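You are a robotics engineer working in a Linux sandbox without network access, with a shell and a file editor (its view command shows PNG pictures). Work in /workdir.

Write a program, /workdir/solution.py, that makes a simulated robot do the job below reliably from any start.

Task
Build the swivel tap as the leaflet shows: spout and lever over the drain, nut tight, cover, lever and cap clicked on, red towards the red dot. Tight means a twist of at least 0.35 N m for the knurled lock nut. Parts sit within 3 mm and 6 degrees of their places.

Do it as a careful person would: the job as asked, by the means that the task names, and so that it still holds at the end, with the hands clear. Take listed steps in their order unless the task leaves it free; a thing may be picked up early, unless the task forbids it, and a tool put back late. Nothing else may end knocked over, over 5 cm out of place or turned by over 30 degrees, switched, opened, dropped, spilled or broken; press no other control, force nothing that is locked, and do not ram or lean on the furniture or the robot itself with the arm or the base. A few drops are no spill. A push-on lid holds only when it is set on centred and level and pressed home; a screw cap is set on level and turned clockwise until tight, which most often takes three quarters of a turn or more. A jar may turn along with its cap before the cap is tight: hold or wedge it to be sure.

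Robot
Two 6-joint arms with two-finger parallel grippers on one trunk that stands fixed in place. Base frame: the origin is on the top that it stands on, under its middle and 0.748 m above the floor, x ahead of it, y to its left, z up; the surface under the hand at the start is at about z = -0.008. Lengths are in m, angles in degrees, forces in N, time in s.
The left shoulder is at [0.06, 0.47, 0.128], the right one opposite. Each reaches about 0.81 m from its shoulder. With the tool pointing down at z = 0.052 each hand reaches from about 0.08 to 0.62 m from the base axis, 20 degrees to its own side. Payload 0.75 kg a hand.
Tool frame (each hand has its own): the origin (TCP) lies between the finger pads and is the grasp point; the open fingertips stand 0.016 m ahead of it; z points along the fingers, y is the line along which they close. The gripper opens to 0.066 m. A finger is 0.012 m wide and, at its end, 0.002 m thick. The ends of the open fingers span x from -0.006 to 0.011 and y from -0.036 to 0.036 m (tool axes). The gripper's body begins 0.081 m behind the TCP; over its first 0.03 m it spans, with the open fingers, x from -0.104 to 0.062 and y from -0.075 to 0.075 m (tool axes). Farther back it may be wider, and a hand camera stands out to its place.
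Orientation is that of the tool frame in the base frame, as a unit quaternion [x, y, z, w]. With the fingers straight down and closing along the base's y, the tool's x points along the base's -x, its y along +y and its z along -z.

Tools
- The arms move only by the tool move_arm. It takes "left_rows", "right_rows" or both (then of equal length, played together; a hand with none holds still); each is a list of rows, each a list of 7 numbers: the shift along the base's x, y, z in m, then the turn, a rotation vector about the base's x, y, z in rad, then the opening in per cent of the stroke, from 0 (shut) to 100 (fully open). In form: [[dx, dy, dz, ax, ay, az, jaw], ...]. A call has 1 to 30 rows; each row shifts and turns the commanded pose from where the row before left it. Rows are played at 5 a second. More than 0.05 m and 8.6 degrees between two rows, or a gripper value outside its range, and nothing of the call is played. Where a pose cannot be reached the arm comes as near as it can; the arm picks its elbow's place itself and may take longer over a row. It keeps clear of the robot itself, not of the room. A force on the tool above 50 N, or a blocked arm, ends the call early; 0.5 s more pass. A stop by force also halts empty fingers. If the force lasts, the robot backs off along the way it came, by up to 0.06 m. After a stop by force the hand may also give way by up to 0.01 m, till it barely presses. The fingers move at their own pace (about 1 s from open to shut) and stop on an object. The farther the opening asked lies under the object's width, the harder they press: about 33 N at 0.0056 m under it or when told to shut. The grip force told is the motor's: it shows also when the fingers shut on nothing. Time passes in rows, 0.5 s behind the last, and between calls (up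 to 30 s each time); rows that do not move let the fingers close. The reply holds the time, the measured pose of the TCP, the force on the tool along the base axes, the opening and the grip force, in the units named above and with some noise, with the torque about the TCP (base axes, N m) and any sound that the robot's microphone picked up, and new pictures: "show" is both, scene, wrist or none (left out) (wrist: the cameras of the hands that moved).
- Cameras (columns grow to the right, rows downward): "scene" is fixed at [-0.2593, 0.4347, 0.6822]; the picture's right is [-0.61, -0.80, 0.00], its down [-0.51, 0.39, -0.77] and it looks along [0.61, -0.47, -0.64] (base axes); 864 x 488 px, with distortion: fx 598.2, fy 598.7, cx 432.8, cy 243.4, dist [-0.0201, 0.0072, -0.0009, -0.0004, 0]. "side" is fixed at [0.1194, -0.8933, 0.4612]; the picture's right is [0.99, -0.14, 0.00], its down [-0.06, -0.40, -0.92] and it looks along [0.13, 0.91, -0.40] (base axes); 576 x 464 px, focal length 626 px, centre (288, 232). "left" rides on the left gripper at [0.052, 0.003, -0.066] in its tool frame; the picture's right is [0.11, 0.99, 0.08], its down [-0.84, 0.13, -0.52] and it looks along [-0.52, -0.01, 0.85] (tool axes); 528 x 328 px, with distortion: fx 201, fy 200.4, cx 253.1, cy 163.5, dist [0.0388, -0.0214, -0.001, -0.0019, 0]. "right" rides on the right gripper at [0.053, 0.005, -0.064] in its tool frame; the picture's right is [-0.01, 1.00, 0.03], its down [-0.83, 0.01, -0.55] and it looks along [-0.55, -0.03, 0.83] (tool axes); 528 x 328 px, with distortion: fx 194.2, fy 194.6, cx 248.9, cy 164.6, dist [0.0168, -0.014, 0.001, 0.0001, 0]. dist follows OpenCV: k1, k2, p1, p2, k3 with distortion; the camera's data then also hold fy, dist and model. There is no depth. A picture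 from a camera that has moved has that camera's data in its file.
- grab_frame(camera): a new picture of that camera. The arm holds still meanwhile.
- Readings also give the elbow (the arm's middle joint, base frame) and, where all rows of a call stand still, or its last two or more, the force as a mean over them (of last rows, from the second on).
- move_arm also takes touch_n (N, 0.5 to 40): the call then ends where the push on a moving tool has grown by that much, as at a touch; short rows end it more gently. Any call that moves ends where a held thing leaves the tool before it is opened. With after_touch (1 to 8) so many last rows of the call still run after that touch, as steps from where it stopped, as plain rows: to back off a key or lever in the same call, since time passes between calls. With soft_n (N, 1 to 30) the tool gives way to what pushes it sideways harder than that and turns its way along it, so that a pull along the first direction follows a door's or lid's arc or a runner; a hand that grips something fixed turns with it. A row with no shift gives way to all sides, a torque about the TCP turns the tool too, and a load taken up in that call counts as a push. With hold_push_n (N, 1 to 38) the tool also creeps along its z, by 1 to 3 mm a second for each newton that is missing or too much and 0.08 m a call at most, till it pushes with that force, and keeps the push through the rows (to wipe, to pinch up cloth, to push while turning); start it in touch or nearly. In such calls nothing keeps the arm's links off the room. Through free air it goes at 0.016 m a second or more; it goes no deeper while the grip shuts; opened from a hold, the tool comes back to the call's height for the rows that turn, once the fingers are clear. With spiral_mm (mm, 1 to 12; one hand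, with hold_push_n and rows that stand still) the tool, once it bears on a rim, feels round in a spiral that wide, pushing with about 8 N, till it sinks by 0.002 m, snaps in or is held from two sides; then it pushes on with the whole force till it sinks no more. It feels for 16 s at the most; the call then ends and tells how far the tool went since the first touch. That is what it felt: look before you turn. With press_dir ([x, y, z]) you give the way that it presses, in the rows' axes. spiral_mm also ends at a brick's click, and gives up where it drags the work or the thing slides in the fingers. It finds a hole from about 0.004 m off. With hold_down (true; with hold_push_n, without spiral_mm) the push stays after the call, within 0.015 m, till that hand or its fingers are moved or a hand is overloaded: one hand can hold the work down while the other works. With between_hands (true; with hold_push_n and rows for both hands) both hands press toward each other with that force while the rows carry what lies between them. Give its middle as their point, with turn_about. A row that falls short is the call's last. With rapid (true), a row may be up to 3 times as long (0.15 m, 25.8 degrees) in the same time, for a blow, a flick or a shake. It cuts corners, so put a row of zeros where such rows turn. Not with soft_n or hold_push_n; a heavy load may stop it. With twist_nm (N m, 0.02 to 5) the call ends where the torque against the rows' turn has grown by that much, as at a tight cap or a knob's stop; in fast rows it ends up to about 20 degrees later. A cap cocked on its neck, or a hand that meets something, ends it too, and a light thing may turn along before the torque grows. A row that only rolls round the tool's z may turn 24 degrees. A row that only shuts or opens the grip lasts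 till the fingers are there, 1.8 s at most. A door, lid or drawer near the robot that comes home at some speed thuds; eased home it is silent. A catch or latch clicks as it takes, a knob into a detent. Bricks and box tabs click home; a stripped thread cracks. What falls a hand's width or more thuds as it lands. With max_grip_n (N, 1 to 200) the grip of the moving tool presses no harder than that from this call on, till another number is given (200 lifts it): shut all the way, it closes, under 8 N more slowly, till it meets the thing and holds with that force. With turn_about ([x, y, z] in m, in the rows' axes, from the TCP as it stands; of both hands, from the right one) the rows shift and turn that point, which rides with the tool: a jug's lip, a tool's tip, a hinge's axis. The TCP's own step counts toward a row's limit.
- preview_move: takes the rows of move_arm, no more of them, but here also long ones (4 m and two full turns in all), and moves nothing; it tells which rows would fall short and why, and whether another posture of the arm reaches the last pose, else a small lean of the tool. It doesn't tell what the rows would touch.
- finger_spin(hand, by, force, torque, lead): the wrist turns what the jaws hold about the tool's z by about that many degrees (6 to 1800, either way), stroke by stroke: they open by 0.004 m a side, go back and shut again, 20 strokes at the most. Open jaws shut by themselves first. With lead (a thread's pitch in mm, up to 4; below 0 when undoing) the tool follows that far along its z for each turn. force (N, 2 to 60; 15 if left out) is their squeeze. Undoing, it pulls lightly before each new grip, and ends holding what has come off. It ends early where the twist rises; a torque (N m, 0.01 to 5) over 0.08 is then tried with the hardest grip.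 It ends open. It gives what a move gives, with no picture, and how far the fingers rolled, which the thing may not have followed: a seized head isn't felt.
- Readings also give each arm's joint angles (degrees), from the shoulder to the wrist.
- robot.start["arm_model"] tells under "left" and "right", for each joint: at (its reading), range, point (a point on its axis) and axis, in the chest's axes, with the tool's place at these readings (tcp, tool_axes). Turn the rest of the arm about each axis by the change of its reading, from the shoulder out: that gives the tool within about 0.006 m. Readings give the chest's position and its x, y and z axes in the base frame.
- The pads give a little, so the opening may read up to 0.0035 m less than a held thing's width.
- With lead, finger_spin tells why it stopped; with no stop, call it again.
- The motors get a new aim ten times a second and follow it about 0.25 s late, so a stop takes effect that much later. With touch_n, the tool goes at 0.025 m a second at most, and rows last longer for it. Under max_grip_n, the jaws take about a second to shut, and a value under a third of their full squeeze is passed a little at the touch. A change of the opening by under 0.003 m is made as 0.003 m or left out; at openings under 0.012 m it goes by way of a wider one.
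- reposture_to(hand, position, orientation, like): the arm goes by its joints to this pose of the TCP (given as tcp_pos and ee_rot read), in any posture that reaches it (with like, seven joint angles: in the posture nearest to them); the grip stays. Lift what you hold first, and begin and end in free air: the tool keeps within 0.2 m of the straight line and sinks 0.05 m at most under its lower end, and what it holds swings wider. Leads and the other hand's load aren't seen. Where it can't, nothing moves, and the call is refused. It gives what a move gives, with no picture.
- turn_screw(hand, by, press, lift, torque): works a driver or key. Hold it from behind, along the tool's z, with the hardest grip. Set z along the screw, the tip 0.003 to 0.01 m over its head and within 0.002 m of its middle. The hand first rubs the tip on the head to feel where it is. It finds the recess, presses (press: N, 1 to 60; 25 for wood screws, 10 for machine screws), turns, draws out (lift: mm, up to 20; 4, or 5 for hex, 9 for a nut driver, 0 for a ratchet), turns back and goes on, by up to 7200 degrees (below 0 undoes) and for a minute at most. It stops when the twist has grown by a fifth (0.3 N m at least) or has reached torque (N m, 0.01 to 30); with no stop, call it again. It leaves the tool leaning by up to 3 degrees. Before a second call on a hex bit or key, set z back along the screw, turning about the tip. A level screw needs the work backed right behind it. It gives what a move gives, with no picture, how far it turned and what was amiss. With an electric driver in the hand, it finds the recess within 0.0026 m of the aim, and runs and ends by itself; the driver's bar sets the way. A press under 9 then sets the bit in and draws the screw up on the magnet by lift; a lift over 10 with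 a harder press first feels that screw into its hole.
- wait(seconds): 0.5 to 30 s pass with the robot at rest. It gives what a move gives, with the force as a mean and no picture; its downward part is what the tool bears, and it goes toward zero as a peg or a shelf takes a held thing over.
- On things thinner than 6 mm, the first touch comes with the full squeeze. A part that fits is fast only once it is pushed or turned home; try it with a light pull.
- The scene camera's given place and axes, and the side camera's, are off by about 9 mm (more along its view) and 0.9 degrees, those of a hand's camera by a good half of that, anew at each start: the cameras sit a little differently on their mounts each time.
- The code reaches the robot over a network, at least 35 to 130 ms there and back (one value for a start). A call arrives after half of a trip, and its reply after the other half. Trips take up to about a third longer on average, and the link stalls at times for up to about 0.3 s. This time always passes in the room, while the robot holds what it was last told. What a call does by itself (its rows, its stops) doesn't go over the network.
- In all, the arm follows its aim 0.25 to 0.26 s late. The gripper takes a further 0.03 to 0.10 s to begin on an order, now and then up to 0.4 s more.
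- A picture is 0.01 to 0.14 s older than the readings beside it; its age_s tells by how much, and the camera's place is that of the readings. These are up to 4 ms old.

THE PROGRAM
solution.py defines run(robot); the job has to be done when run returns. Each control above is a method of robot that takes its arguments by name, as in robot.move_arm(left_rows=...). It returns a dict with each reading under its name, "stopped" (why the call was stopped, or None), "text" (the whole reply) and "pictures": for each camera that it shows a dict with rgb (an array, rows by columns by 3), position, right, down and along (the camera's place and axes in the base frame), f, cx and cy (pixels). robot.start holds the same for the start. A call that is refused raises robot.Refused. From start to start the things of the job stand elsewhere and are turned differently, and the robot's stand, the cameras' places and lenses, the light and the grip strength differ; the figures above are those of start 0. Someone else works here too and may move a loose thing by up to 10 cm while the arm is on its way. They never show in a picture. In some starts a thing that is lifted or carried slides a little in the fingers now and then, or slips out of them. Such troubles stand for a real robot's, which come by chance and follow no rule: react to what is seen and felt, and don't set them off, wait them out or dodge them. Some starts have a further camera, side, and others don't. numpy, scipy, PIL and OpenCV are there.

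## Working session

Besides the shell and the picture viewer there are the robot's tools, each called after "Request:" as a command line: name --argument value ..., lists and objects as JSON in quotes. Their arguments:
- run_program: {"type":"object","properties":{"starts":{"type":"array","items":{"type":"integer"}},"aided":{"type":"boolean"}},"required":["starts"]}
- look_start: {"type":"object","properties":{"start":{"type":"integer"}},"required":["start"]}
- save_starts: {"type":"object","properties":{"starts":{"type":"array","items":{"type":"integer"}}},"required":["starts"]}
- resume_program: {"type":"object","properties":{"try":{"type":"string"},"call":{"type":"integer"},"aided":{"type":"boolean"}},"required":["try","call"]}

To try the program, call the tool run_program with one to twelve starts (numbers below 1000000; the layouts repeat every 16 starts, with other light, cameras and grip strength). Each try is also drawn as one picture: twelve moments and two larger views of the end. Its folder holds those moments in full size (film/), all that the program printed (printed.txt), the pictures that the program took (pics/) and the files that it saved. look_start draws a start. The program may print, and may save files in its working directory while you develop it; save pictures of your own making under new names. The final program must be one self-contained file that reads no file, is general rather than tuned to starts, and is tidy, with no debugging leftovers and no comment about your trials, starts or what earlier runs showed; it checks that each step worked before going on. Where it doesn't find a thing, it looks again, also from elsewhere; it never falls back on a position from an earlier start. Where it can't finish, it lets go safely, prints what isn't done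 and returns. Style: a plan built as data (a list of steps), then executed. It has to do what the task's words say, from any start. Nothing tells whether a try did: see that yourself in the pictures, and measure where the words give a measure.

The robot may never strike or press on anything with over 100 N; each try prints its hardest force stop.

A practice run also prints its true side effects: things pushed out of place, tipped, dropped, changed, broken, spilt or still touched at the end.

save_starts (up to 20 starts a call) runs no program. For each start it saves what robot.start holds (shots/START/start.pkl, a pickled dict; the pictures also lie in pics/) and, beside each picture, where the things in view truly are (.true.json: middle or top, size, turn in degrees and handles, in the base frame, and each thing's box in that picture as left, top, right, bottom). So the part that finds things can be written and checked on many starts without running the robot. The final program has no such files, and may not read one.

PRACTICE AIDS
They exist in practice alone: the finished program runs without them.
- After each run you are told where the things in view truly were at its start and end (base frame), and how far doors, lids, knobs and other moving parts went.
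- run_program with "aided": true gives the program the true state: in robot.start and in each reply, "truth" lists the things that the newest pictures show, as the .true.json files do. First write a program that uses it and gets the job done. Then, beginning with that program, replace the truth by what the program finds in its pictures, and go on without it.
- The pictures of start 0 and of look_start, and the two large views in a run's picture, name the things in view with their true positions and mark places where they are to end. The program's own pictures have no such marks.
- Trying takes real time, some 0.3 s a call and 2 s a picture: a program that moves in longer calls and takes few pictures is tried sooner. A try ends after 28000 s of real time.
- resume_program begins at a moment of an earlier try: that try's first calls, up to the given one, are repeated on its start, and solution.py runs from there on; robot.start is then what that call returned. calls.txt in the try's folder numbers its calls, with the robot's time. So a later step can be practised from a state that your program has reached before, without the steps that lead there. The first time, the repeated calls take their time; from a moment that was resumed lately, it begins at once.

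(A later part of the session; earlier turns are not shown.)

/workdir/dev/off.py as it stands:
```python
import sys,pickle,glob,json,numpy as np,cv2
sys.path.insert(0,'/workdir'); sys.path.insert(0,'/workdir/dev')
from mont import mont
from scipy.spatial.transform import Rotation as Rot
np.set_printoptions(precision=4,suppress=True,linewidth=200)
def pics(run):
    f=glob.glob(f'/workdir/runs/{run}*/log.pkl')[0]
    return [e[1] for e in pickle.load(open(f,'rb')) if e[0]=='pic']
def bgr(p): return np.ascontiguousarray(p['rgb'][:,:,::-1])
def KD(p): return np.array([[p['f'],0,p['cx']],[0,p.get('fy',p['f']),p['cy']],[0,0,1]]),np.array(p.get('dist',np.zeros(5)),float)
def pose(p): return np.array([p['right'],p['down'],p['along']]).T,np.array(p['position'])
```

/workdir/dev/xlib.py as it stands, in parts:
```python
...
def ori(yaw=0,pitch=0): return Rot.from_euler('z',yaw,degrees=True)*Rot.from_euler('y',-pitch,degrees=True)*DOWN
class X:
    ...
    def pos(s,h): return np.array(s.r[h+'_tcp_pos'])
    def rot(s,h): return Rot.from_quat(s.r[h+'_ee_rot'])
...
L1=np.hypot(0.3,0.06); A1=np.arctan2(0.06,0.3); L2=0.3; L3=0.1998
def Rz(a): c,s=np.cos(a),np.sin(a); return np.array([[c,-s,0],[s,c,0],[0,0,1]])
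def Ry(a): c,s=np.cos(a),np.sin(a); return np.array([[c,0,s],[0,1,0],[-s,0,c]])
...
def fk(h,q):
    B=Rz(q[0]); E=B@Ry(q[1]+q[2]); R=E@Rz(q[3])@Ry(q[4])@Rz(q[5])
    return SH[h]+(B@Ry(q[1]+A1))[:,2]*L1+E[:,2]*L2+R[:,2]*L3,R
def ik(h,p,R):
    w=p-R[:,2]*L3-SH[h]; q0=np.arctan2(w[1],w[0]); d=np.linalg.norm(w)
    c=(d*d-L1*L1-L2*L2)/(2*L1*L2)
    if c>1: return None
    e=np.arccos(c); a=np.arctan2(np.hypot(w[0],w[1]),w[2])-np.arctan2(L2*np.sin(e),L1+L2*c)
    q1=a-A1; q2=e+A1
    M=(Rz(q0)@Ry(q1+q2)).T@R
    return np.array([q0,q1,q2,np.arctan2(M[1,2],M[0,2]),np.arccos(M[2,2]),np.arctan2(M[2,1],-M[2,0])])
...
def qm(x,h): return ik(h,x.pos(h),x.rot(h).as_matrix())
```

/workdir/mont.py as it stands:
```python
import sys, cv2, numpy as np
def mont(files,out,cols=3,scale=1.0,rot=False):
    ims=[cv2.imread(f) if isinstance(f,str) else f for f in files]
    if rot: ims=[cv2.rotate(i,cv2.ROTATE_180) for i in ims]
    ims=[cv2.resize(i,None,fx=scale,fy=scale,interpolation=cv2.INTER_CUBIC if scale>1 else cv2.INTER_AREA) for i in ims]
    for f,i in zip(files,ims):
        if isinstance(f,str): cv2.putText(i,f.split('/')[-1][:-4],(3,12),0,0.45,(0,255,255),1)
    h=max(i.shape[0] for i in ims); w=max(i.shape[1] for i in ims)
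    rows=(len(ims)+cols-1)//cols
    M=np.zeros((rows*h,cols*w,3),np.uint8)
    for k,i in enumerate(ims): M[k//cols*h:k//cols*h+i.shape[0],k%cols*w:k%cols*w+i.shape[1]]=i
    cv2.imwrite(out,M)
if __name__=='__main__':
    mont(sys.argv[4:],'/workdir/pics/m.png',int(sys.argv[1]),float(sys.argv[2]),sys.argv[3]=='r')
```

View /workdir/pics/m.png

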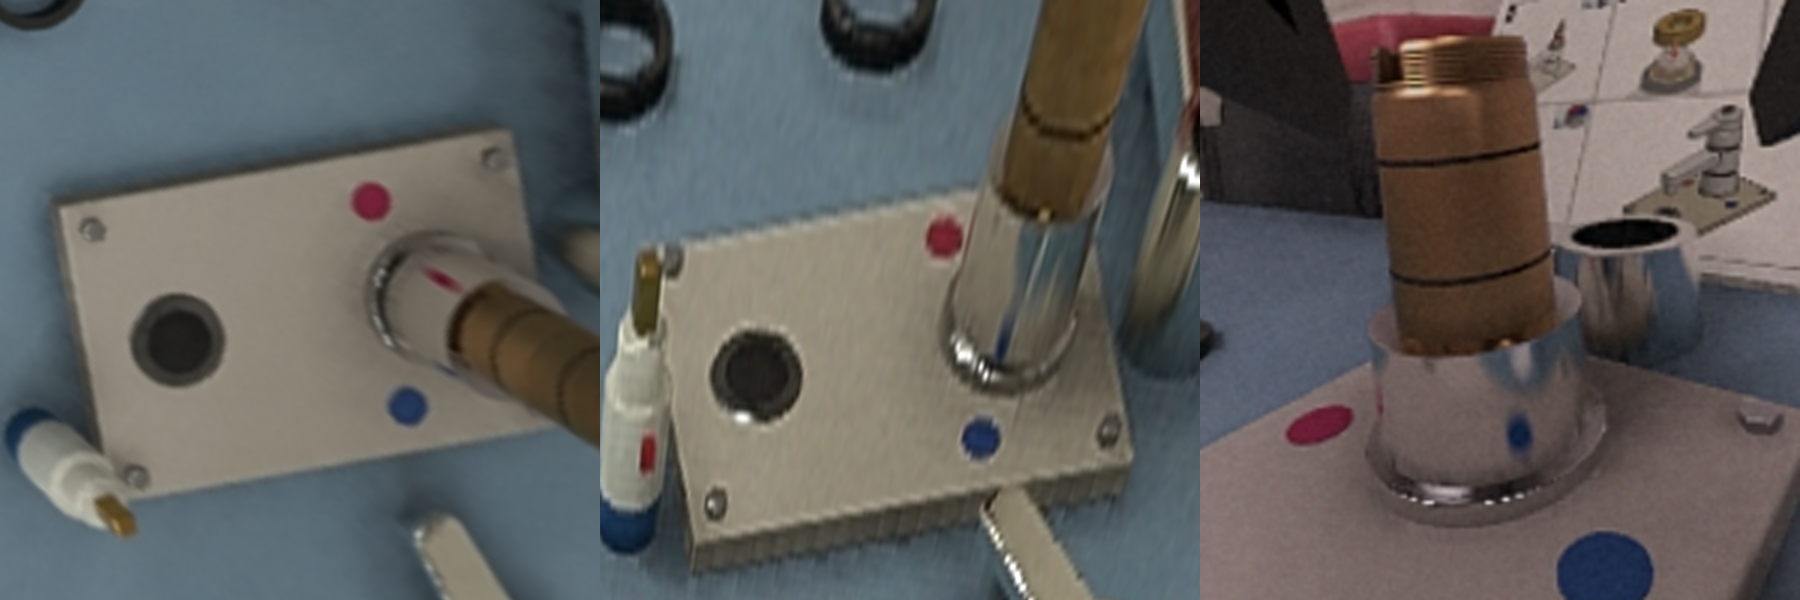

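```bash
cd /workdir; cat > dev/t2.py <<'EOF'
from off import *
rows=[]
for i in range(16):
    d={}
    for k in (i,i+16):
      for f in glob.glob(f'/workdir/shots/{k}/pics/*.true.json'):
        for t in json.load(open(f))['things']: d[t['name']]=t
    rows.append(sum([d[n]['size'] for n in ('slide ring','chrome spout','tap cartridge','knurled lock nut','dome cover','tap lever','index cap')],[]))
A=np.array(rows)*1000
u,s,vt=np.linalg.svd(A); v=np.abs(vt[0]); v=v/v[0]*54
print(v.reshape(-1,3)); sc=A@v/(v@v); print(sc, np.abs(A-np.outer(sc,v)).max())
EOF
python3 dev/t2.py
cat > dev/ef.py <<'EOF'
from off import *
from scipy.optimize import least_squares
class View:
    def __init__(s,p):
        s.p=p; s.K,s.D=KD(p); s.R,s.t=pose(p); s.R=Rot.from_matrix(s.R).as_matrix()
        s.img=p['rgb'].astype(np.float32); s.h,s.w=s.img.shape[:2]; s.mask=np.ones((s.h,s.w),bool)
    def proj(s,Pc):
        z=np.maximum(Pc[...,2],1e-4); x=Pc[...,0]/z; y=Pc[...,1]/z; r=np.minimum(x*x+y*y,3.2); k1,k2,p1,p2,k3=s.D
        g=1+r*(k1+r*(k2+r*k3))
        return np.stack([s.K[0,0]*(x*g+2*p1*x*y+p2*(r+2*x*x))+s.K[0,2],s.K[1,1]*(y*g+p1*(r+2*y*y)+2*p2*x*y)+s.K[1,2]],-1)
    def ok(s,uv):
        i=np.round(uv).astype(int); m=(i[...,0]>2)&(i[...,0]<s.w-3)&(i[...,1]>2)&(i[...,1]<s.h-3)
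        return m&s.mask[np.clip(i[...,1],0,s.h-1),np.clip(i[...,0],0,s.w-1)]
    def edges(s,uv,n,rng):
        d=np.arange(-rng-1.5,rng+1.51,0.5); t=np.stack([-n[:,1],n[:,0]],1); pr=0
        for o in(-1,0,1):
            q=(uv[:,None]+n[:,None]*d[None,:,None]+o*t[:,None]).astype(np.float32)
            pr=pr+cv2.remap(s.img,q,None,cv2.INTER_CUBIC,borderMode=cv2.BORDER_REPLICATE)/3
        g=np.linalg.norm(pr[:,4:]+pr[:,3:-1]-pr[:,1:-3]-pr[:,:-4],axis=2)/3; d=d[2:-2]
        pk=(g[:,1:-1]>=g[:,:-2])&(g[:,1:-1]>=g[:,2:])
        sc=pk*g[:,1:-1]*np.exp(-0.5*(d[1:-1]/(0.7*rng))**2)
        k=sc.argmax(1)+1; i=np.arange(len(k)); a,b,c=g[i,k-1],g[i,k],g[i,k+1]
        off=d[k]+0.25*(a-c)/np.minimum(a-2*b+c,-1e-6)
        return off,b*(sc.max(1)>0)
def circ(x,y,z,r,n=40,a0=0,a1=360):
    a=np.radians(a0+(a1-a0)*(np.arange(n)+0.5)/n); c,s=np.cos(a),np.sin(a)
    return np.stack([x+r*c,y+r*s,z+0*a,-s,c,0*a],1)
def seg(p,q,n=20):
    p,q=np.array(p,float),np.array(q,float); t=((np.arange(n)+0.5)/n)[:,None]; d=(q-p)/np.linalg.norm(q-p)
    return np.hstack([p+t*(q-p),np.tile(d,(n,1))])
def sil(eye,r,z0,z1,n=10,x=0,y=0):
    a=np.arctan2(eye[1]-y,eye[0]-x); b=np.arccos(min(1,r/np.hypot(eye[0]-x,eye[1]-y)))
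    return np.vstack([seg((x+r*np.cos(a+k*b),y+r*np.sin(a+k*b),z0),(x+r*np.cos(a+k*b),y+r*np.sin(a+k*b),z1),n) for k in(-1,1)])
def hid(P,eye,r,z0,z1,x=0,y=0,ri=0):
    d=eye-P; o=P[:,:2]-[x,y]; a=(d[:,:2]**2).sum(1)+1e-12; b=(o*d[:,:2]).sum(1)
    def span(r):
        c=(o*o).sum(1)-r*r; q=np.sqrt(np.maximum(b*b-a*c,0)); return (-b-q)/a,(-b+q)/a
    ta,tb=span(r); u,v=(z0-P[:,2])/d[:,2],(z1-P[:,2])/d[:,2]
    lo=np.maximum(np.maximum(ta,np.minimum(u,v)),0); hi=np.minimum(np.minimum(tb,np.maximum(u,v)),1)
    h=hi>lo+1e-9
    if ri: ia,ib=span(ri); h&=~((lo>=ia)&(hi<=ib))
    return h
def normals(v,R,t,S):
    Pc=(S[:,:3]-t)@R; uv=v.proj(Pc); d=v.proj(Pc+S[:,3:6]@R*1e-3*np.linalg.norm(t))-uv; d/=np.linalg.norm(d,axis=1,keepdims=True)+1e-12
    return uv,np.stack([d[:,1],-d[:,0]],1),Pc[:,2]>0.3*np.linalg.norm(Pc,axis=1)
def coarse(v,R,t,S,span=30):
    im=cv2.GaussianBlur(v.img,(0,0),1.2); gx=cv2.Sobel(im,-1,1,0)/8; gy=cv2.Sobel(im,-1,0,1)/8
    xx,yy,xy=(gx*gx).sum(2),(gy*gy).sum(2),(gx*gy).sum(2); m=xx+yy+30
    F=np.dstack([(xx-yy)/m,2*xy/m])*v.mask[...,None]; F=cv2.GaussianBlur(F.astype(np.float32),(0,0),1.0)
    best=None; sh=np.stack(np.meshgrid(*[np.radians(np.arange(-7,7.1,0.5))]*2),-1).reshape(-1,2)
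    for rz in np.radians(np.arange(-6,6.1,1.5)):
      for sc in (0.96,1,1.04):
        R0=R@Rot.from_rotvec([0,0,rz]).as_matrix(); uv,n,f=normals(v,R0,t*sc,S); w=np.stack([n[:,0]**2-n[:,1]**2,2*n[:,0]*n[:,1]],1)*f[:,None]
        dR=Rot.from_rotvec(np.c_[sh,0*sh[:,0]]).as_matrix()
        q=v.proj(((S[:,:3]-t*sc)@R0)[None]@dR).astype(np.float32)
        e=(cv2.remap(F,q,None,cv2.INTER_LINEAR)*w).sum((1,2)); k=e.argmax()
        if best is None or e[k]>best[0]: best=(e[k],R0@dR[k],t*sc)
    return best
EOF
cat > dev/t3.py <<'EOF'
from ef import *
G=dict(x0=-165,x1=50,hw=70,dx=-20,dy=48,dr=9,dz=0.2,drx=-120,dri=15,drz=1,rt=20,rb=27,zb=30,o1=46,o2=72,rth=18,ri=15.5,zt=96,dro=21)
def model(g,eye):
    L=[seg((g['x0']+5,g['hw'],0),(g['x1']-5,g['hw'],0),40),seg((g['x0']+5,-g['hw'],0),(g['x1']-5,-g['hw'],0),40),
       seg((g['x0'],-65,0),(g['x0'],65,0),30),seg((g['x1'],-65,0),(g['x1'],65,0),30),
       circ(g['dx'],g['dy'],g['dz'],g['dr'],24),circ(g['dx'],-g['dy'],g['dz'],g['dr'],24),circ(g['drx'],0,g['drz'],g['dri'],30),circ(g['drx'],0,0.5,g['dro'],30),
       sil(eye,g['rt'],35,80,12),circ(0,0,g['zt'],g['ri'],30,-160,160),circ(0,0,g['zt'],g['rth'],30,-160,160),circ(0,0,g['zb'],g['rb'],40)]
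    lab=np.concatenate([[i]*len(l) for i,l in enumerate(L)])
    return np.vstack(L),lab
def vis(g,S,lab,eye):
    P=S[:,:3]; m=~hid(P,eye,g['rt']-0.3,0,84)&~hid(P,eye,g['rb']-.3,0,g['zb']-.3)
    m&=~((lab<8)&(hid(P,eye,34,0,4)|hid(P,eye,29,0,32)|hid(P,eye,22,0,98)))
    m&=~((lab==10)&((P[:,:2]*(eye[:2]-P[:,:2])).sum(1)>0))
    if np.hypot(*eye[:2])<30: m&=lab!=8
    return m
def meas(v,g,R,t,rng):
    S,lab=model(g,t); uv,n,f=normals(v,R,t,S); m=vis(g,S,lab,t)&f&v.ok(uv); idx=np.where(m)[0]
    off,b=v.edges(uv[m],n[m],rng); k=b>4
    return idx[k],(uv[m]+n[m]*off[:,None])[k],n[m][k],lab[m][k]
def res(v,g,R,t,M):
    S,_=model(g,t); return ((v.proj((S[M[0],:3]-t)@R)-M[1])*M[2]).sum(1)
def upd(R,t,d): return R@Rot.from_rotvec(d[:3]).as_matrix(),t+d[3:6]*200
def fit(v,g,R,t,rs=(5,3,2,1.5)):
    for rng in rs:
        M=meas(v,g,R,t,rng)
        r=least_squares(lambda d:res(v,g,*upd(R,t,d),M),np.zeros(6),loss='cauchy',f_scale=rng/4); R,t=upd(R,t,r.x)
    return R,t,M,r
def fmask(P):
    A=np.array([p['rgb'].max(2) for p in P]); m=(np.percentile(A,80,axis=0)<65).astype(np.uint8)
    return cv2.dilate(cv2.morphologyEx(m,cv2.MORPH_CLOSE,np.ones((15,15))),np.ones((9,9)))==0
if __name__=='__main__':
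    P=[p for p in pics('005') if p['tag']!='jaw']; V=[View(p) for p in P]; mk=fmask([p for p in P if p['tag']=='rand'])
    Rp=Rot.from_euler('z',10,degrees=True).as_matrix(); tp=np.array([0.395,0.066,0.004]); s=1.074e-3
    for v in V:
        v.mask=mk; R,t=Rp.T@v.R,Rp.T@(v.t-tp)/s
        S,lab=model(G,t); e,v.Rm,v.tm=coarse(v,R,t,S[vis(G,S,lab,t)][::2])
    keys=[k for k in G if k not in('drx','dz')]
    for it in range(8):
        H=0;B=0;al=[]
        for v in V:
            v.Rm,v.tm,M,r=fit(v,G,v.Rm,v.tm,(6,4,4) if it<3 else (3,2) if it<6 else (1.5,1.5)); r0=res(v,G,v.Rm,v.tm,M); v.r=r0; v.M=M
            J=np.stack([(res(v,G,*upd(v.Rm,v.tm,np.eye(6)[i]*1e-5),M)-r0)/1e-5 for i in range(6)],1)
            Jg=np.stack([(res(v,{**G,k:G[k]+1e-3},v.Rm,v.tm,M)-r0)/1e-3 for k in keys],1)
            w=1/np.sqrt(1+(r0/(1.5 if it<3 else 0.4))**2); J*=w[:,None]; Jg*=w[:,None]; v.H=J.T@J
            Q=Jg-J@np.linalg.lstsq(J,Jg,rcond=None)[0]; H=H+Q.T@Q; B=B+Q.T@(r0*w); al.append(np.c_[M[3],r0])
        d=-np.linalg.solve(H,B)
        for k,x in zip(keys,d): G[k]+=x
        al=np.vstack(al); print(it,np.median(np.abs(al[:,1])))
    print({k:round(float(x),2) for k,x in G.items()}); print([round(float(np.median(np.abs(al[al[:,0]==i,1]))),2) for i in range(12)])
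    print(np.round([np.median(np.abs(v.r)) for v in V],2))
    pickle.dump((G,[(v.Rm,v.tm,v.H,v.R,v.t,v.p['read'],v.p['tag'],np.median(np.abs(v.r))) for v in V]),open('/workdir/dev/cal5.pkl','wb'))
EOF
time python3 dev/t3.py
```

```text
[[ 54.      54.       8.0274]
 [ 54.     162.3764  40.1391]
 [ 29.9787  33.6137  60.0812]
 [ 47.0364  46.0352  15.0535]
 [ 54.747   54.747   24.7134]
 [ 50.1729 113.3333  27.9105]
 [ 19.0651  19.0651   9.5316]]
[1.0691 1.0402 0.964  1.0776 0.9295 0.9368 1.0029 0.9684 1.041  0.9942 0.9295 0.999  0.9432 0.9798 1.0212 1.0483] 0.5718465031162161Traceback (most recent call last):
  File "/workdir/dev/t3.py", line 46, in <module>
    d=-np.linalg.solve(H,B)
       ~~~~~~~~~~~~~~~^^^^^
    r = gufunc(a, b, signature=signature)
    raise LinAlgError("Singular matrix")
numpy.linalg.LinAlgError: Singular matrix

real	0m14.210s
user	0m14.786s
sys	0m0.886s
```

```bash
cd /workdir; sed -i 's/d=-np.linalg.solve(H,B)/d=-np.linalg.solve(H+np.eye(len(H)),B)/; s/s=1.074e-3/s=1.069e-3/' dev/t3.py; cat >> dev/t3.py <<'EOF'
    out=[]
    for v in [v for v in V if v.p['tag']=='rand'][:12:2]:
        im=cv2.resize(bgr(v.p),None,fx=2,fy=2,interpolation=cv2.INTER_CUBIC); S,lab=model(G,v.tm); uv=v.proj((S[vis(G,S,lab,v.tm),:3]-v.tm)@v.Rm)
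        for u in uv[v.ok(uv)]: cv2.circle(im,tuple(int(x) for x in (u*2+.5)*16),10,(0,255,0),-1,cv2.LINE_AA,4)
        out.append(im[:450,200:840])
    mont(out,'/workdir/pics/m.png',3)
EOF
time python3 dev/t3.py
```

```text
0 0.5686213851403807
1 0.3241458767855354
2 0.13725034988058266
3 0.11176352561096217
4 0.1075044004705459
5 0.10647653396635864
6 0.10231347650418138
7 0.10199878181292221
{'x0': -162.29, 'x1': 49.85, 'hw': 70.69, 'dx': -20.33, 'dy': 48.82, 'dr': 8.95, 'dz': 0.2, 'drx': -120.0, 'dri': 14.95, 'drz': 2.06, 'rt': 20.78, 'rb': 27.32, 'zb': 36.43, 'o1': 46.0, 'o2': 72.0, 'rth': 15.72, 'ri': 15.75, 'zt': 104.25, 'dro': 22.3}
[0.09, 0.07, 0.07, 0.08, 0.11, 0.15, 0.07, 0.19, 0.26, 0.15, 0.09, 0.12]
[0.08 0.09 0.08 0.09 0.09 0.08 0.1  0.09 0.08 0.1  0.09 0.1  0.1  0.1  0.1  0.1  0.11 0.1  0.09 0.11 0.1  0.09 0.09 0.11 0.11 0.09 0.09 0.09 0.09 0.1  0.09 0.09 0.11 0.1  0.16 0.1  0.14 0.1  0.1
 0.1  0.06 0.09 0.11 0.1  0.08 0.13 0.12 0.11 0.15 0.11 0.08 0.09 0.07 0.13 0.09 0.11 0.09 0.15 0.08 0.11 0.18 0.11 0.11 0.1  0.15 0.1  0.12 0.14 0.05 0.12 0.1  0.16 0.1  0.13 0.08 0.09 0.12 0.15
 0.09 0.16 0.11]
real	0m34.262s
user	0m34.913s
sys	0m0.799s
```

View /workdir/pics/m.png

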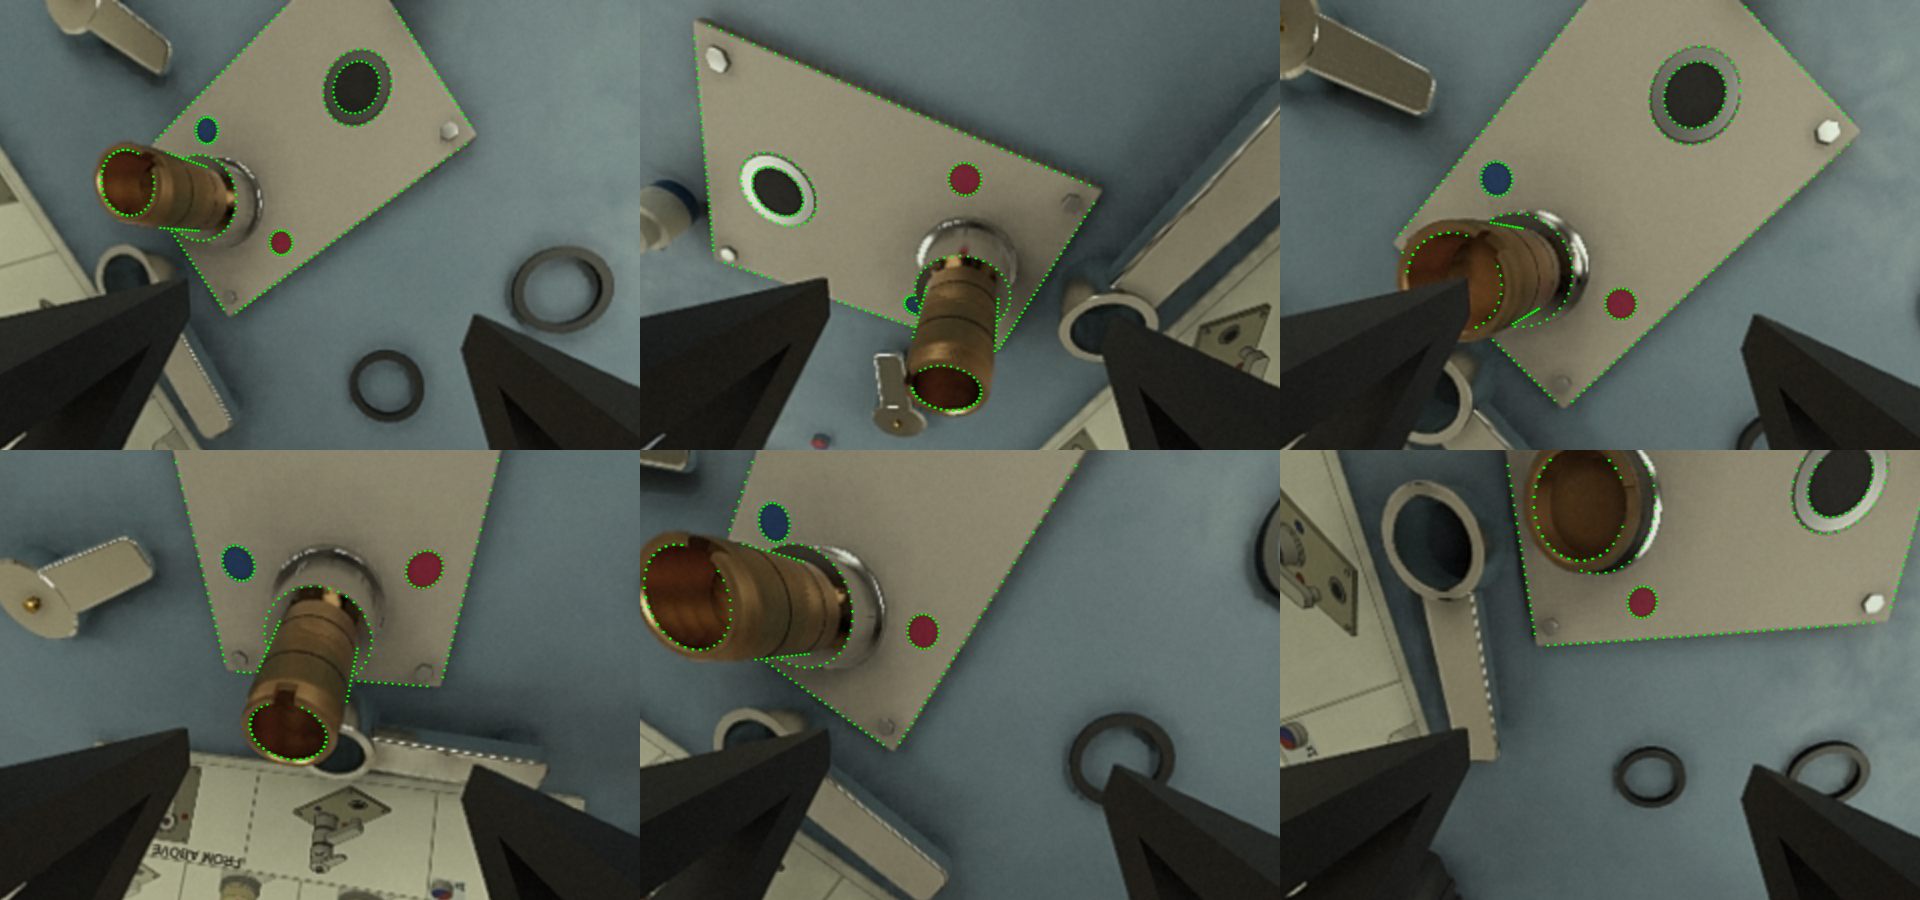

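```bash
cd /workdir; cat > dev/t4.py <<'EOF'
from ef import *
from xlib import fk,ik,Rz,Ry,L1,A1,L2,L3
G,D=pickle.load(open('/workdir/dev/cal5.pkl','rb'))
h='left'
Rt=[Rot.from_quat(d[5][h+'_ee_rot']).as_matrix() for d in D]; pt=[np.array(d[5][h+'_tcp_pos']) for d in D]
Rc=Rot.from_matrix([R.T@d[3] for R,d in zip(Rt,D)]).mean().as_matrix(); tcs=np.array([R.T@(d[4]-p) for R,p,d in zip(Rt,pt,D)]); tc=tcs.mean(0); print(tc,tcs.std(0))
Q=np.array([ik(h,d[4]-d[3]@Rc.T@tc,d[3]@Rc.T) for d in D])
sg=np.zeros_like(Q); sg[1:]=np.tanh(np.diff(Q,axis=0)/0.02)
for i in range(1,len(Q)): sg[i]=np.clip(sg[i-1]+(Q[i]-Q[i-1])/0.005,-1,1)
def tau(q):
    B=Rz(q[0]); E=B@Ry(q[1]+q[2]); F=E@Rz(q[3]); R=F@Ry(q[4])@Rz(q[5])
    e=(B@Ry(q[1]+A1))[:,2]*L1; w=e+E[:,2]*L2
    ms=[(0.8,e*0.7,1),(0.8,e+E[:,2]*0.105,2),(0.32,e+E[:,2]*0.25,3),(0.41,w+R[:,2]*0.047,4),(0.7,w+R[:,2]*0.11,5)]
    ax=[(B[:,2],0*e),(B[:,1],0*e),(B[:,1],e),(E[:,2],w),(F[:,1],w),(R[:,2],w)]
    return np.array([sum(a@np.cross(c-o,[0,0,-9.81*m]) for m,c,k in ms if k>=j) for j,(a,o) in enumerate(ax)])
TAU=np.array([tau(q) for q in Q]); print(TAU.mean(0),TAU.std(0))
def pred(x,i):
    p,R=fk(h,Q[i]+x[11:17]+x[17:23]*TAU[i]+x[23:29]*sg[i]+x[29:35]*Q[i]+x[37:43]*np.tanh(TAU[i]/0.1))
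    Rp=Rz(np.radians(10)+x[3])@Rot.from_rotvec([x[35],x[36],0]).as_matrix(); tp=np.array([0.395,0.066,0.004])+x[:3]; s=1.069e-3*(1+x[4])
    return Rp.T@R@Rc@Rot.from_rotvec(x[8:11]).as_matrix(),Rp.T@(p+R@(tc+x[5:8])-tp)/s
def err(x):
    o=[]
    for i,d in enumerate(D):
        R,t=pred(x,i); k=Rc.T@-tc*1000/1.069
        o.append(np.r_[np.degrees(Rot.from_matrix(d[0]@R.T).as_rotvec()),(d[1]+d[0]@k)-(t+R@k)])
    return np.array(o)
print('raw',err(np.zeros(43)).mean(0),err(np.zeros(43)).std(0))
for name,idx in (('off',range(17)),('+sag',list(range(17))+[18,19,20,21]),('+back',list(range(17))+[18,19,20,21]+list(range(23,29))),('+gsign',list(range(17))+[18,19,20,21,40,41]+list(range(23,29))),('+gain',list(range(17))+[18,19,20,21,40,41]+list(range(23,37)))):
    idx=list(idx)
    def full(y): x=np.zeros(43); x[idx]=y; return x
    pr=np.ones(43)*0.05; pr[5:8]=0.003; pr[8:11]=0.005
    r=least_squares(lambda y:np.r_[(err(full(y))/[.1,.1,.1,.3,.3,.3]).ravel(),y/pr[idx]],np.zeros(len(idx)),loss='soft_l1',x_scale=0.01); x=full(r.x)
    print(name,'rms',np.sqrt((err(x)**2).mean(0)),'med',np.median(np.abs(err(x)),0)); print('  plate',x[:5],'cam',x[5:8]*1000,np.degrees(x[8:11])); print('  off',np.degrees(x[11:17]),'sag',np.degrees(x[17:23]),'\n  back',np.degrees(x[23:29]),'gain',x[29:35],np.degrees(x[35:]))
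EOF
time python3 dev/t4.py
```

```text
[ 0.0523  0.0029 -0.0643] [0.0002 0.0002 0.0002]
[ 0.      8.5533  4.879   0.0498  0.0478 -0.    ] [0.     1.6191 0.1687 0.1906 0.1532 0.    ]
raw [ 2.3677  0.5042 -4.3152 11.4358  6.124   6.9341] [1.0786 0.717  0.4728 3.4497 3.7127 1.2542]
off rms [0.1049 0.1033 0.1425 0.3192 0.4098 0.5065] med [0.0687 0.0546 0.0687 0.1616 0.2236 0.3558]
  plate [-0.0166 -0.0032 -0.0027  0.0037 -0.0122] cam [-2.0728 -6.9208 -3.1529] [0.0152 0.333  0.2455]
  off [0.2175 0.1451 0.0486 0.1408 2.3665 4.3316] sag [0. 0. 0. 0. 0. 0.] 
  back [0. 0. 0. 0. 0. 0.] gain [0. 0. 0. 0. 0. 0.] [0. 0. 0. 0. 0. 0. 0. 0.]
+sag rms [0.1002 0.0887 0.1438 0.316  0.4066 0.5003] med [0.0741 0.0435 0.0754 0.1478 0.2216 0.3227]
  plate [-0.0168 -0.0031 -0.0033  0.0037 -0.012 ] cam [-2.0283 -6.9212 -2.4764] [-0.0015  0.3351  0.2498]
  off [0.217  0.067  0.6129 0.1206 2.3561 4.3279] sag [ 0.      0.0045 -0.1064  0.2787  0.3641  0.    ] 
  back [0. 0. 0. 0. 0. 0.] gain [0. 0. 0. 0. 0. 0.] [0. 0. 0. 0. 0. 0. 0. 0.]
+back rms [0.0987 0.089  0.1007 0.3084 0.3727 0.4341] med [0.0558 0.051  0.0547 0.1512 0.1626 0.2918]
  plate [-0.0168 -0.0031 -0.0032  0.0038 -0.011 ] cam [-1.9676 -6.9699 -2.7459] [-0.0252  0.3234  0.2504]
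  off [ 0.2107 -0.002  -0.3538  0.1197  2.4029  4.3664] sag [0.     0.0128 0.0808 0.2452 0.2146 0.    ] 
  back [-0.0089 -0.0308 -0.0434 -0.0353 -0.0361 -0.1198] gain [0. 0. 0. 0. 0. 0.] [0. 0. 0. 0. 0. 0. 0. 0.]
+gsign rms [0.0997 0.0908 0.1004 0.3074 0.3696 0.4291] med [0.0551 0.0509 0.0545 0.1475 0.1698 0.297 ]
  plate [-0.0168 -0.0031 -0.0032  0.0038 -0.0111] cam [-1.9676 -6.9704 -2.725 ] [-0.0233  0.3232  0.2499]
  off [ 0.2101  0.0031 -0.3652  0.1203  2.4013  4.3654] sag [0.     0.0123 0.0835 0.3444 0.1273 0.    ] 
  back [-0.009  -0.0307 -0.0431 -0.0357 -0.0365 -0.1198] gain [0. 0. 0. 0. 0. 0.] [ 0.      0.      0.      0.      0.     -0.032   0.0206  0.    ]
+gain rms [0.1034 0.0883 0.0943 0.3162 0.3659 0.4094] med [0.0597 0.055  0.0511 0.162  0.1621 0.2675]
  plate [-0.0166 -0.0027 -0.0068  0.0043 -0.0099] cam [-1.9218 -6.9686 -2.3614] [-0.0111  0.3303  0.2502]
  off [ 0.1676  0.2881 -0.8165  0.128   1.863   4.3629] sag [0.     0.0129 0.142  1.2816 0.463  0.    ] 
  back [-0.0087 -0.0323 -0.047  -0.0373 -0.0455 -0.0974] gain [-0.0015  0.0018  0.0022  0.0108  0.0054 -0.0005] [ 0.2446  0.106   0.      0.      0.     -0.0368  0.0098  0.    ]
real	0m25.380s
user	0m35.034s
sys	0m0.048s
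```

```bash
cd /workdir; cat > dev/e3.py <<'EOF'
DB=np.radians([0.42,0.65,0.6,0.38,0.33,0.45])
def dith(x,h,pt,Rt,amps,sg=np.array([1,1,-1,1,1,1])):
    p,R=x.pos(h),x.rot(h).as_matrix(); q=ik(h,pt,Rt); rows=[]
    for a in list(amps)+[0]:
        p1,R1=fk(h,q+a*DB*sg); rows.append([*(p1-p),*Rot.from_matrix(R1@R.T).as_rotvec(),x.jaw[h]]); p,R=p1,R1
    r=x.rows(h,rows)
    return np.r_[(x.pos(h)-pt)*1000,np.degrees(qm(x,h)-q),r[h+'_wrist_force']]
def main(x,robot):
    h='left'
    x.r=robot.reposture_to(hand='right',position=[0.25,-0.3,0.25],orientation=[0,1,0,0])
    p=np.array([0.36,0.08,0.17]); R=ori(-40)
    x.r=robot.reposture_to(hand=h,position=list(p),orientation=list(R.as_quat()))
    rng=np.random.default_rng(0)
    pats={'none':[0],'none6':[0]*6}
    for k in (0.8,1.1,1.4,1.8,2.4):
        pats[f'1x{k}']=[k,-k]*4
    for k in (0.7,0.9,1.1,1.4):
        pats[f'2x{k}']=[k,k,-k,-k]*3
    for k in (0.8,1.0):
        pats[f'3x{k}']=[k,k,k,-k,-k,-k]*2
    pats['dec1']=[a*(-1)**i for i,a in enumerate(np.linspace(2.2,0.8,12))]
    pats['dec2']=np.repeat([a*(-1)**i for i,a in enumerate(np.linspace(1.4,0.6,8))],2)
    for n,a in pats.items():
        E=[]
        for i in range(12):
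            E.append(dith(x,h,p+rng.normal(0,0.001,3),(Rot.from_rotvec(rng.normal(0,0.004,3))*R).as_matrix(),a))
        E=np.array(E[2:]); print(n.ljust(6),'rms',np.round(np.sqrt((E[:,:9]**2).mean(0)),2),'F',np.round(E[:,9:].mean(0),1),np.round(E[:,9:].std(0),1))
EOF
cat dev/xlib.py dev/e3.py > solution.py
```

```text
(no output)
```

Request:
run_program --starts '[0,5]' --aided true

```text
start 0: the program ran to its end; ended at 495 s after 182 calls; force stops 0; side effects: none; picture: runs/006_start0/film.png
truly, at the start (base frame, m): slide ring middle [0.326, 0.245, -0.004], turned 76.0 degrees; chrome spout middle [0.47, 0.144, 0.013], turned -174.0 degrees; slide ring middle [0.191, 0.221, -0.004], turned 60.0 degrees; tap cartridge middle [0.197, -0.017, 0.024], turned 19.0 degrees; knurled lock nut middle [0.23, -0.279, 0.0], turned -34.0 degrees; dome cover middle [0.325, -0.37, 0.005], turned 65.0 degrees; tap lever middle [0.403, -0.095, 0.007], turned -150.0 degrees; index cap middle [0.371, -0.249, -0.003], turned -52.0 degrees; leaflet middle [0.64, 0.093, 0.131], turned -81.0 degrees
truly, at the end (base frame, m): slide ring middle [0.326, 0.245, -0.004], turned 76.0 degrees; chrome spout middle [0.47, 0.144, 0.013], turned -174.0 degrees; slide ring middle [0.191, 0.221, -0.004], turned 60.0 degrees; tap cartridge middle [0.197, -0.017, 0.024], turned 19.0 degrees; knurled lock nut middle [0.23, -0.279, 0.0], turned -34.0 degrees; dome cover middle [0.325, -0.37, 0.005], turned 65.0 degrees; tap lever middle [0.403, -0.095, 0.007], turned -150.0 degrees; index cap middle [0.371, -0.249, -0.003], turned -52.0 degrees; leaflet middle [0.64, 0.093, 0.131], turned -81.0 degrees
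none   rms [1.35 1.99 2.42 0.22 0.23 0.55 0.25 0.23 0.28] F [ 2.2 -2.8 -1.2] [2.8 3.7 2. ]
none6  rms [1.65 1.79 2.15 0.21 0.29 0.44 0.14 0.14 0.28] F [ 2.7 -3.3  0.5] [3.2 4.5 2.1]
1x0.8  rms [0.63 1.03 2.92 0.13 0.29 0.25 0.11 0.27 0.15] F [ 0.9 -1.1 -0.3] [2.1 3.5 1.1]
1x1.1  rms [1.36 1.31 3.41 0.19 0.38 0.26 0.12 0.18 0.2 ] F [ 0.3 -0.1 -0.7] [2.5 3.4 1.8]
1x1.4  rms [0.59 1.47 1.34 0.09 0.28 0.3  0.12 0.19 0.18] F [ 1.  -1.5 -0.4] [2.6 3.3 1.9]
1x1.8  rms [0.73 1.26 1.79 0.09 0.19 0.45 0.09 0.25 0.24] F [-1.3  1.7 -1.6] [2.  2.3 1.4]
1x2.4  rms [0.83 0.7  1.47 0.14 0.21 0.44 0.18 0.38 0.21] F [-1.2  1.1 -1. ] [2.4 3.3 1.3]
2x0.7  rms [1.2  1.31 1.27 0.06 0.18 0.3  0.16 0.4  0.15] F [ 0.6 -1.1 -0.5] [3.3 3.8 1.6]
2x0.9  rms [0.38 1.1  2.02 0.05 0.21 0.31 0.14 0.24 0.23] F [ 2.8 -3.4  0.5] [2.9 3.5 1.6]
2x1.1  rms [0.76 0.85 1.15 0.1  0.17 0.18 0.2  0.37 0.2 ] F [-0.9  0.5 -1.1] [2.2 2.7 1.2]
2x1.4  rms [1.46 1.44 1.1  0.1  0.26 0.42 0.25 0.41 0.16] F [-2.1  2.6 -1.8] [2.8 3.8 1.2]
3x0.8  rms [1.14 1.15 1.82 0.12 0.22 0.3  0.15 0.29 0.25] F [ 1.2 -1.7 -0.1] [3.1 4.1 1.7]
3x1.0  rms [0.86 1.45 0.74 0.11 0.12 0.2  0.15 0.39 0.17] F [-0.5  0.3 -1.3] [2.3 2.8 1.2]
dec1   rms [0.76 0.94 2.01 0.1  0.22 0.18 0.12 0.15 0.17] F [ 0.4 -0.2 -0.4] [2.  2.4 1.3]
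dec2   rms [1.11 0.85 1.33 0.12 0.2  0.38 0.19 0.28 0.21] F [ 0.5 -0.8 -0.6] [2.5 3.3 1.5]

start 5: the program ran to its end; ended at 505 s after 182 calls; force stops 0; side effects: none; picture: runs/006_start5/film.png
truly, at the start (base frame, m): slide ring middle [0.152, 0.122, -0.005], turned 60.0 degrees; chrome spout middle [0.262, 0.389, 0.011], turned -34.0 degrees; slide ring middle [0.383, 0.17, -0.005], turned 20.0 degrees; tap cartridge middle [0.379, -0.092, 0.02], turned 33.0 degrees; knurled lock nut middle [0.261, -0.361, -0.001], turned 80.0 degrees; dome cover middle [0.225, -0.127, 0.003], turned -137.0 degrees; tap lever middle [0.35, -0.177, 0.005], turned 75.0 degrees; index cap middle [0.517, -0.189, -0.004], turned -154.0 degrees; leaflet middle [0.64, 0.067, 0.12], turned -89.0 degrees
truly, at the end (base frame, m): slide ring middle [0.152, 0.122, -0.005], turned 60.0 degrees; chrome spout middle [0.262, 0.389, 0.011], turned -34.0 degrees; slide ring middle [0.383, 0.17, -0.005], turned 20.0 degrees; tap cartridge middle [0.379, -0.092, 0.02], turned 33.0 degrees; knurled lock nut middle [0.261, -0.361, -0.001], turned 80.0 degrees; dome cover middle [0.225, -0.127, 0.003], turned -137.0 degrees; tap lever middle [0.35, -0.177, 0.005], turned 75.0 degrees; index cap middle [0.517, -0.189, -0.004], turned -154.0 degrees; leaflet middle [0.64, 0.067, 0.12], turned -89.0 degrees
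none   rms [2.26 1.87 1.84 0.32 0.33 0.33 0.19 0.34 0.31] F [-0.6  1.6 -0.6] [3.7 4.6 1.5]
none6  rms [1.27 1.88 3.46 0.17 0.48 0.42 0.11 0.33 0.23] F [ 0.8 -1.1 -0.9] [3.9 5.4 2.1]
1x0.8  rms [1.05 1.56 2.04 0.11 0.29 0.22 0.14 0.29 0.21] F [-0.9  1.4 -1.1] [2.8 3.6 1.3]
1x1.1  rms [1.21 1.48 3.03 0.17 0.45 0.28 0.16 0.26 0.16] F [-1.   1.2 -0.8] [2.9 3.8 1.4]
1x1.4  rms [0.48 0.72 2.11 0.07 0.25 0.14 0.11 0.2  0.17] F [ 0.9 -0.8 -0.3] [1.6 2.3 0.9]
1x1.8  rms [1.02 0.3  1.8  0.09 0.22 0.16 0.08 0.17 0.17] F [-0.1 -0.2 -0.9] [2.4 2.7 1. ]
1x2.4  rms [1.15 1.17 0.91 0.14 0.14 0.18 0.24 0.27 0.16] F [-0.5  0.1 -0.8] [2.1 2.8 1.5]
2x0.7  rms [0.67 0.74 1.84 0.05 0.2  0.13 0.17 0.29 0.18] F [-0.2  0.3 -1. ] [2.1 2.7 0.9]
2x0.9  rms [0.79 0.85 1.35 0.09 0.19 0.16 0.14 0.29 0.22] F [ 0.3 -0.1 -1.1] [2.7 3.6 1.3]
2x1.1  rms [1.02 0.96 1.18 0.13 0.12 0.34 0.18 0.15 0.23] F [-0.7  0.4 -1.1] [1.7 2.6 1.4]
2x1.4  rms [0.97 0.75 0.75 0.04 0.12 0.26 0.16 0.2  0.12] F [-2.1  2.1 -1.8] [1.8 2.4 1.3]
3x0.8  rms [0.75 0.97 2.04 0.13 0.29 0.27 0.13 0.27 0.25] F [ 1.3 -1.8 -0. ] [2.2 3.5 1.3]
3x1.0  rms [0.9  0.64 1.21 0.14 0.15 0.27 0.13 0.28 0.2 ] F [-0.3 -0.2 -0.5] [3.2 4.  1.7]
dec1   rms [0.68 0.72 1.73 0.06 0.13 0.2  0.09 0.11 0.2 ] F [ 0.3 -0.3 -0.4] [1.8 2.1 1.5]
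dec2   rms [0.9  1.02 0.8  0.06 0.13 0.22 0.13 0.28 0.1 ] F [-0.5  1.  -0.9] [1.9 2.6 1.1]
```

```bash
cd /workdir; cat > dev/t5.py <<'EOF'
from off import *
from xlib import fk,ik,ori
L=pickle.load(open('/workdir/runs/006_start0/log.pkl','rb'))
p=np.array([0.36,0.08,0.17]); R=ori(-40); h='left'; o=[]
for e in L:
    for r in e[2]: p=p+r[:3]; R=Rot.from_rotvec(r[3:6])*R
    r=e[4]; qc=ik(h,p,R.as_matrix()); q=ik(h,np.array(r[h+'_tcp_pos']),Rot.from_quat(r[h+'_ee_rot']).as_matrix())
    J=np.array([np.r_[(fk(h,q+np.eye(6)[j]*1e-5)[0]-fk(h,q)[0]),Rot.from_matrix(fk(h,q+np.eye(6)[j]*1e-5)[1]@fk(h,q)[1].T).as_rotvec()]/1e-5 for j in range(6)])
    o.append(np.r_[np.degrees(qc),np.degrees(q-qc),J@np.r_[r[h+'_wrist_force'],r[h+'_wrist_torque']]])
o=np.array(o); o[:,:6]-=o[:,:6].mean(0)
np.set_printoptions(precision=2)
print(o[12:24]); print(o[120:132]); print(o[-12:])
EOF
python3 dev/t5.py
```

```text
[[ 0.16  0.16 -0.96 -0.04  0.1  -0.43 -0.22  1.14  0.73  0.04 -0.17  0.42 -0.25  0.35  0.02 -0.09 -0.17  0.1 ]
 [ 0.32 -0.17  0.33 -0.11 -0.1  -0.16 -0.19  1.49 -0.01 -0.05 -0.1   0.19  0.18 -0.59 -2.19  0.11 -1.66 -0.01]
 [-0.08 -0.18  0.43  0.34  0.41 -0.91  0.18  1.47  0.3  -0.06 -0.17  0.31 -0.19 -0.33 -1.89 -0.05 -1.52  0.1 ]
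 [-0.09 -0.39  0.7  -0.14 -0.09 -0.55  0.15  1.76  0.28  0.17 -0.02 -0.06  0.01 -0.81 -2.82  0.04 -2.05  0.02]
 [-0.12 -0.26  0.22 -0.51 -0.25 -0.22  0.21  1.71  0.52  0.15  0.04 -0.39  0.22 -0.32 -1.32  0.13 -0.99 -0.04]
 [-0.34 -0.26 -0.37 -0.25 -0.06  0.05  0.38  1.63  0.85 -0.05  0.09 -0.36  0.33  1.25  1.05  0.1   0.22 -0.04]
 [-0.64 -0.52  0.12  0.04 -0.25 -0.01  0.38  1.9   0.31 -0.15  0.04 -0.34  0.32 -0.15 -1.61  0.08 -1.33 -0.07]
 [-0.41  0.1  -1.17  0.05  0.99 -0.03  0.15  1.29  0.82 -0.12  0.15 -0.32  0.14  0.92  1.89  0.06  1.16 -0.06]
 [-0.   -0.09 -0.09 -0.12 -0.43  0.56 -0.25  1.48 -0.07  0.12  0.21 -0.29 -0.63 -1.01 -2.25 -0.27 -1.46 -0.08]
 [ 0.05 -0.52  1.29 -0.1  -0.79 -0.05 -0.24  1.86  0.19 -0.11 -0.07  0.39 -0.06 -0.72 -2.53  0.01 -1.82  0.05]
 [ 0.34 -0.17 -0.27 -0.03  0.76 -0.63 -0.42  1.51  0.7  -0.1   0.15  0.24  0.32  0.98  1.32  0.16  0.61  0.02]
 [ 0.23 -0.48  0.24  0.04 -0.08 -0.59 -0.31  1.84  0.18 -0.02  0.12  0.17  0.2  -0.45 -1.79  0.07 -1.34  0.03]]
[[ 0.14  0.47 -0.41 -0.11  0.45  0.23 -0.24  1.12  1.   -0.08 -0.25 -0.05 -0.19  1.04  1.15 -0.16  0.44 -0.07]
 [ 0.15 -0.1  -0.32 -0.07  0.29  0.04 -0.4   1.    0.94 -0.11 -0.53 -0.13  0.17 -0.05 -0.43 -0.01 -0.32 -0.08]
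 [ 0.21  0.2   0.02  0.3   0.03  0.01 -0.14  1.04  0.64 -0.05  0.18 -0.25  0.49  0.71  2.1   0.13  1.43 -0.06]
 [-0.13  0.73 -0.52  0.08  0.15  0.33 -0.22  1.27  0.31 -0.05  0.3  -0.15  0.24  1.19  2.26  0.07  1.32  0.02]
 [ 0.19  0.16  0.17 -0.33 -0.45  0.12 -0.23  1.5   0.36 -0.22  0.12 -0.11 -0.52  0.92  1.56 -0.23  0.91 -0.02]
 [ 0.48 -0.05 -0.31 -0.38  0.21 -0.02 -0.25  1.49  0.47  0.08 -0.33 -0.32 -0.02 -0.14 -1.63 -0.05 -1.4  -0.03]
 [ 0.31 -0.32  0.24  0.13  0.41  0.06 -0.15  0.95  1.13 -0.16 -0.09 -0.1  -0.2   0.86  1.72 -0.12  1.01 -0.03]
 [ 0.09  0.66 -1.46  0.08  0.67  0.01 -0.23  0.89  1.36 -0.29 -0.58  0.01 -0.18  0.27 -0.43 -0.17 -0.54 -0.1 ]
 [-0.07  0.17 -0.57  0.74  0.38 -0.59 -0.18  1.07  1.05  0.13 -0.55 -0.2   0.18  0.44  0.34  0.    0.01 -0.07]
 [-0.12  0.6  -1.21  0.1   0.92 -0.75 -0.2   1.39  0.22 -0.17  0.26 -0.13 -0.21  0.98  2.06 -0.12  1.31 -0.03]
 [-0.18  0.45 -0.32  0.34  0.16 -0.24 -0.26  1.2   0.63 -0.32  0.11 -0.4   0.21  1.06  2.02  0.07  1.2  -0.07]
 [ 0.24  0.41 -0.45  0.04 -0.01  0.06 -0.13  1.49  0.27  0.01  0.27 -0.29 -0.25  0.45  1.28 -0.15  0.88 -0.04]]
[[-0.22 -0.23  0.42  0.01 -0.29 -0.13 -0.07  1.63  0.34  0.01 -0.04 -0.01  0.02  0.26 -0.32 -0.01 -0.44  0.05]
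 [-0.12  0.01 -0.55 -0.09  0.68 -0.58 -0.02  1.24  0.21  0.08  0.07 -0.01  0.02 -0.56 -0.87  0.05 -0.44 -0.03]
 [-0.06 -0.03  0.7  -0.26 -0.26 -0.52  0.07  1.61 -0.1   0.15  0.1  -0.02 -0.02 -0.66 -2.11 -0.03 -1.49 -0.01]
 [-0.1  -0.35  0.5  -0.48 -0.06 -0.02  0.05  1.33  0.43 -0.11 -0.14  0.13  0.    0.31  0.32 -0.07  0.08 -0.01]
 [-0.11 -0.07  0.09 -0.13  0.17 -0.29  0.12  1.67  0.09 -0.1   0.26  0.1   0.14  1.21  1.1   0.08  0.3   0.03]
 [-0.18 -0.82  0.99  0.05 -0.51 -0.42 -0.13  1.56  0.34  0.15 -0.03 -0.21  0.3   0.09 -0.36  0.16 -0.43 -0.08]
 [ 0.04  0.49 -1.18 -0.55  1.01 -0.08 -0.    1.68 -0.2  -0.12  0.26  0.15 -0.17  0.46 -0.24 -0.12 -0.5   0.04]
 [ 0.23 -0.82  1.48 -0.09 -0.63 -0.25 -0.08  1.51  0.4  -0.15 -0.15 -0.16 -0.05  0.21 -1.49 -0.01 -1.4  -0.05]
 [-0.05 -0.59  0.72 -0.14 -0.7  -0.24  0.1   1.43  0.39 -0.16  0.24  0.08 -0.32  1.14  1.91 -0.11  1.05  0.04]
 [-0.29  0.05 -0.48  0.02 -0.04 -0.26  0.12  1.56  0.34 -0.16  0.42  0.15  0.16  0.79  1.51  0.07  0.91  0.02]
 [-0.22  0.03 -0.24  0.14 -0.2  -0.34  0.09  1.51 -0.07  0.09  0.24  0.01 -0.05 -0.2  -0.41  0.07 -0.23  0.03]
 [-0.11 -0.62  1.56 -0.7  -0.89  0.17 -0.01  1.41  0.29 -0.14 -0.05  0.25 -0.44  0.16 -0.26 -0.15 -0.26 -0.04]]
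```

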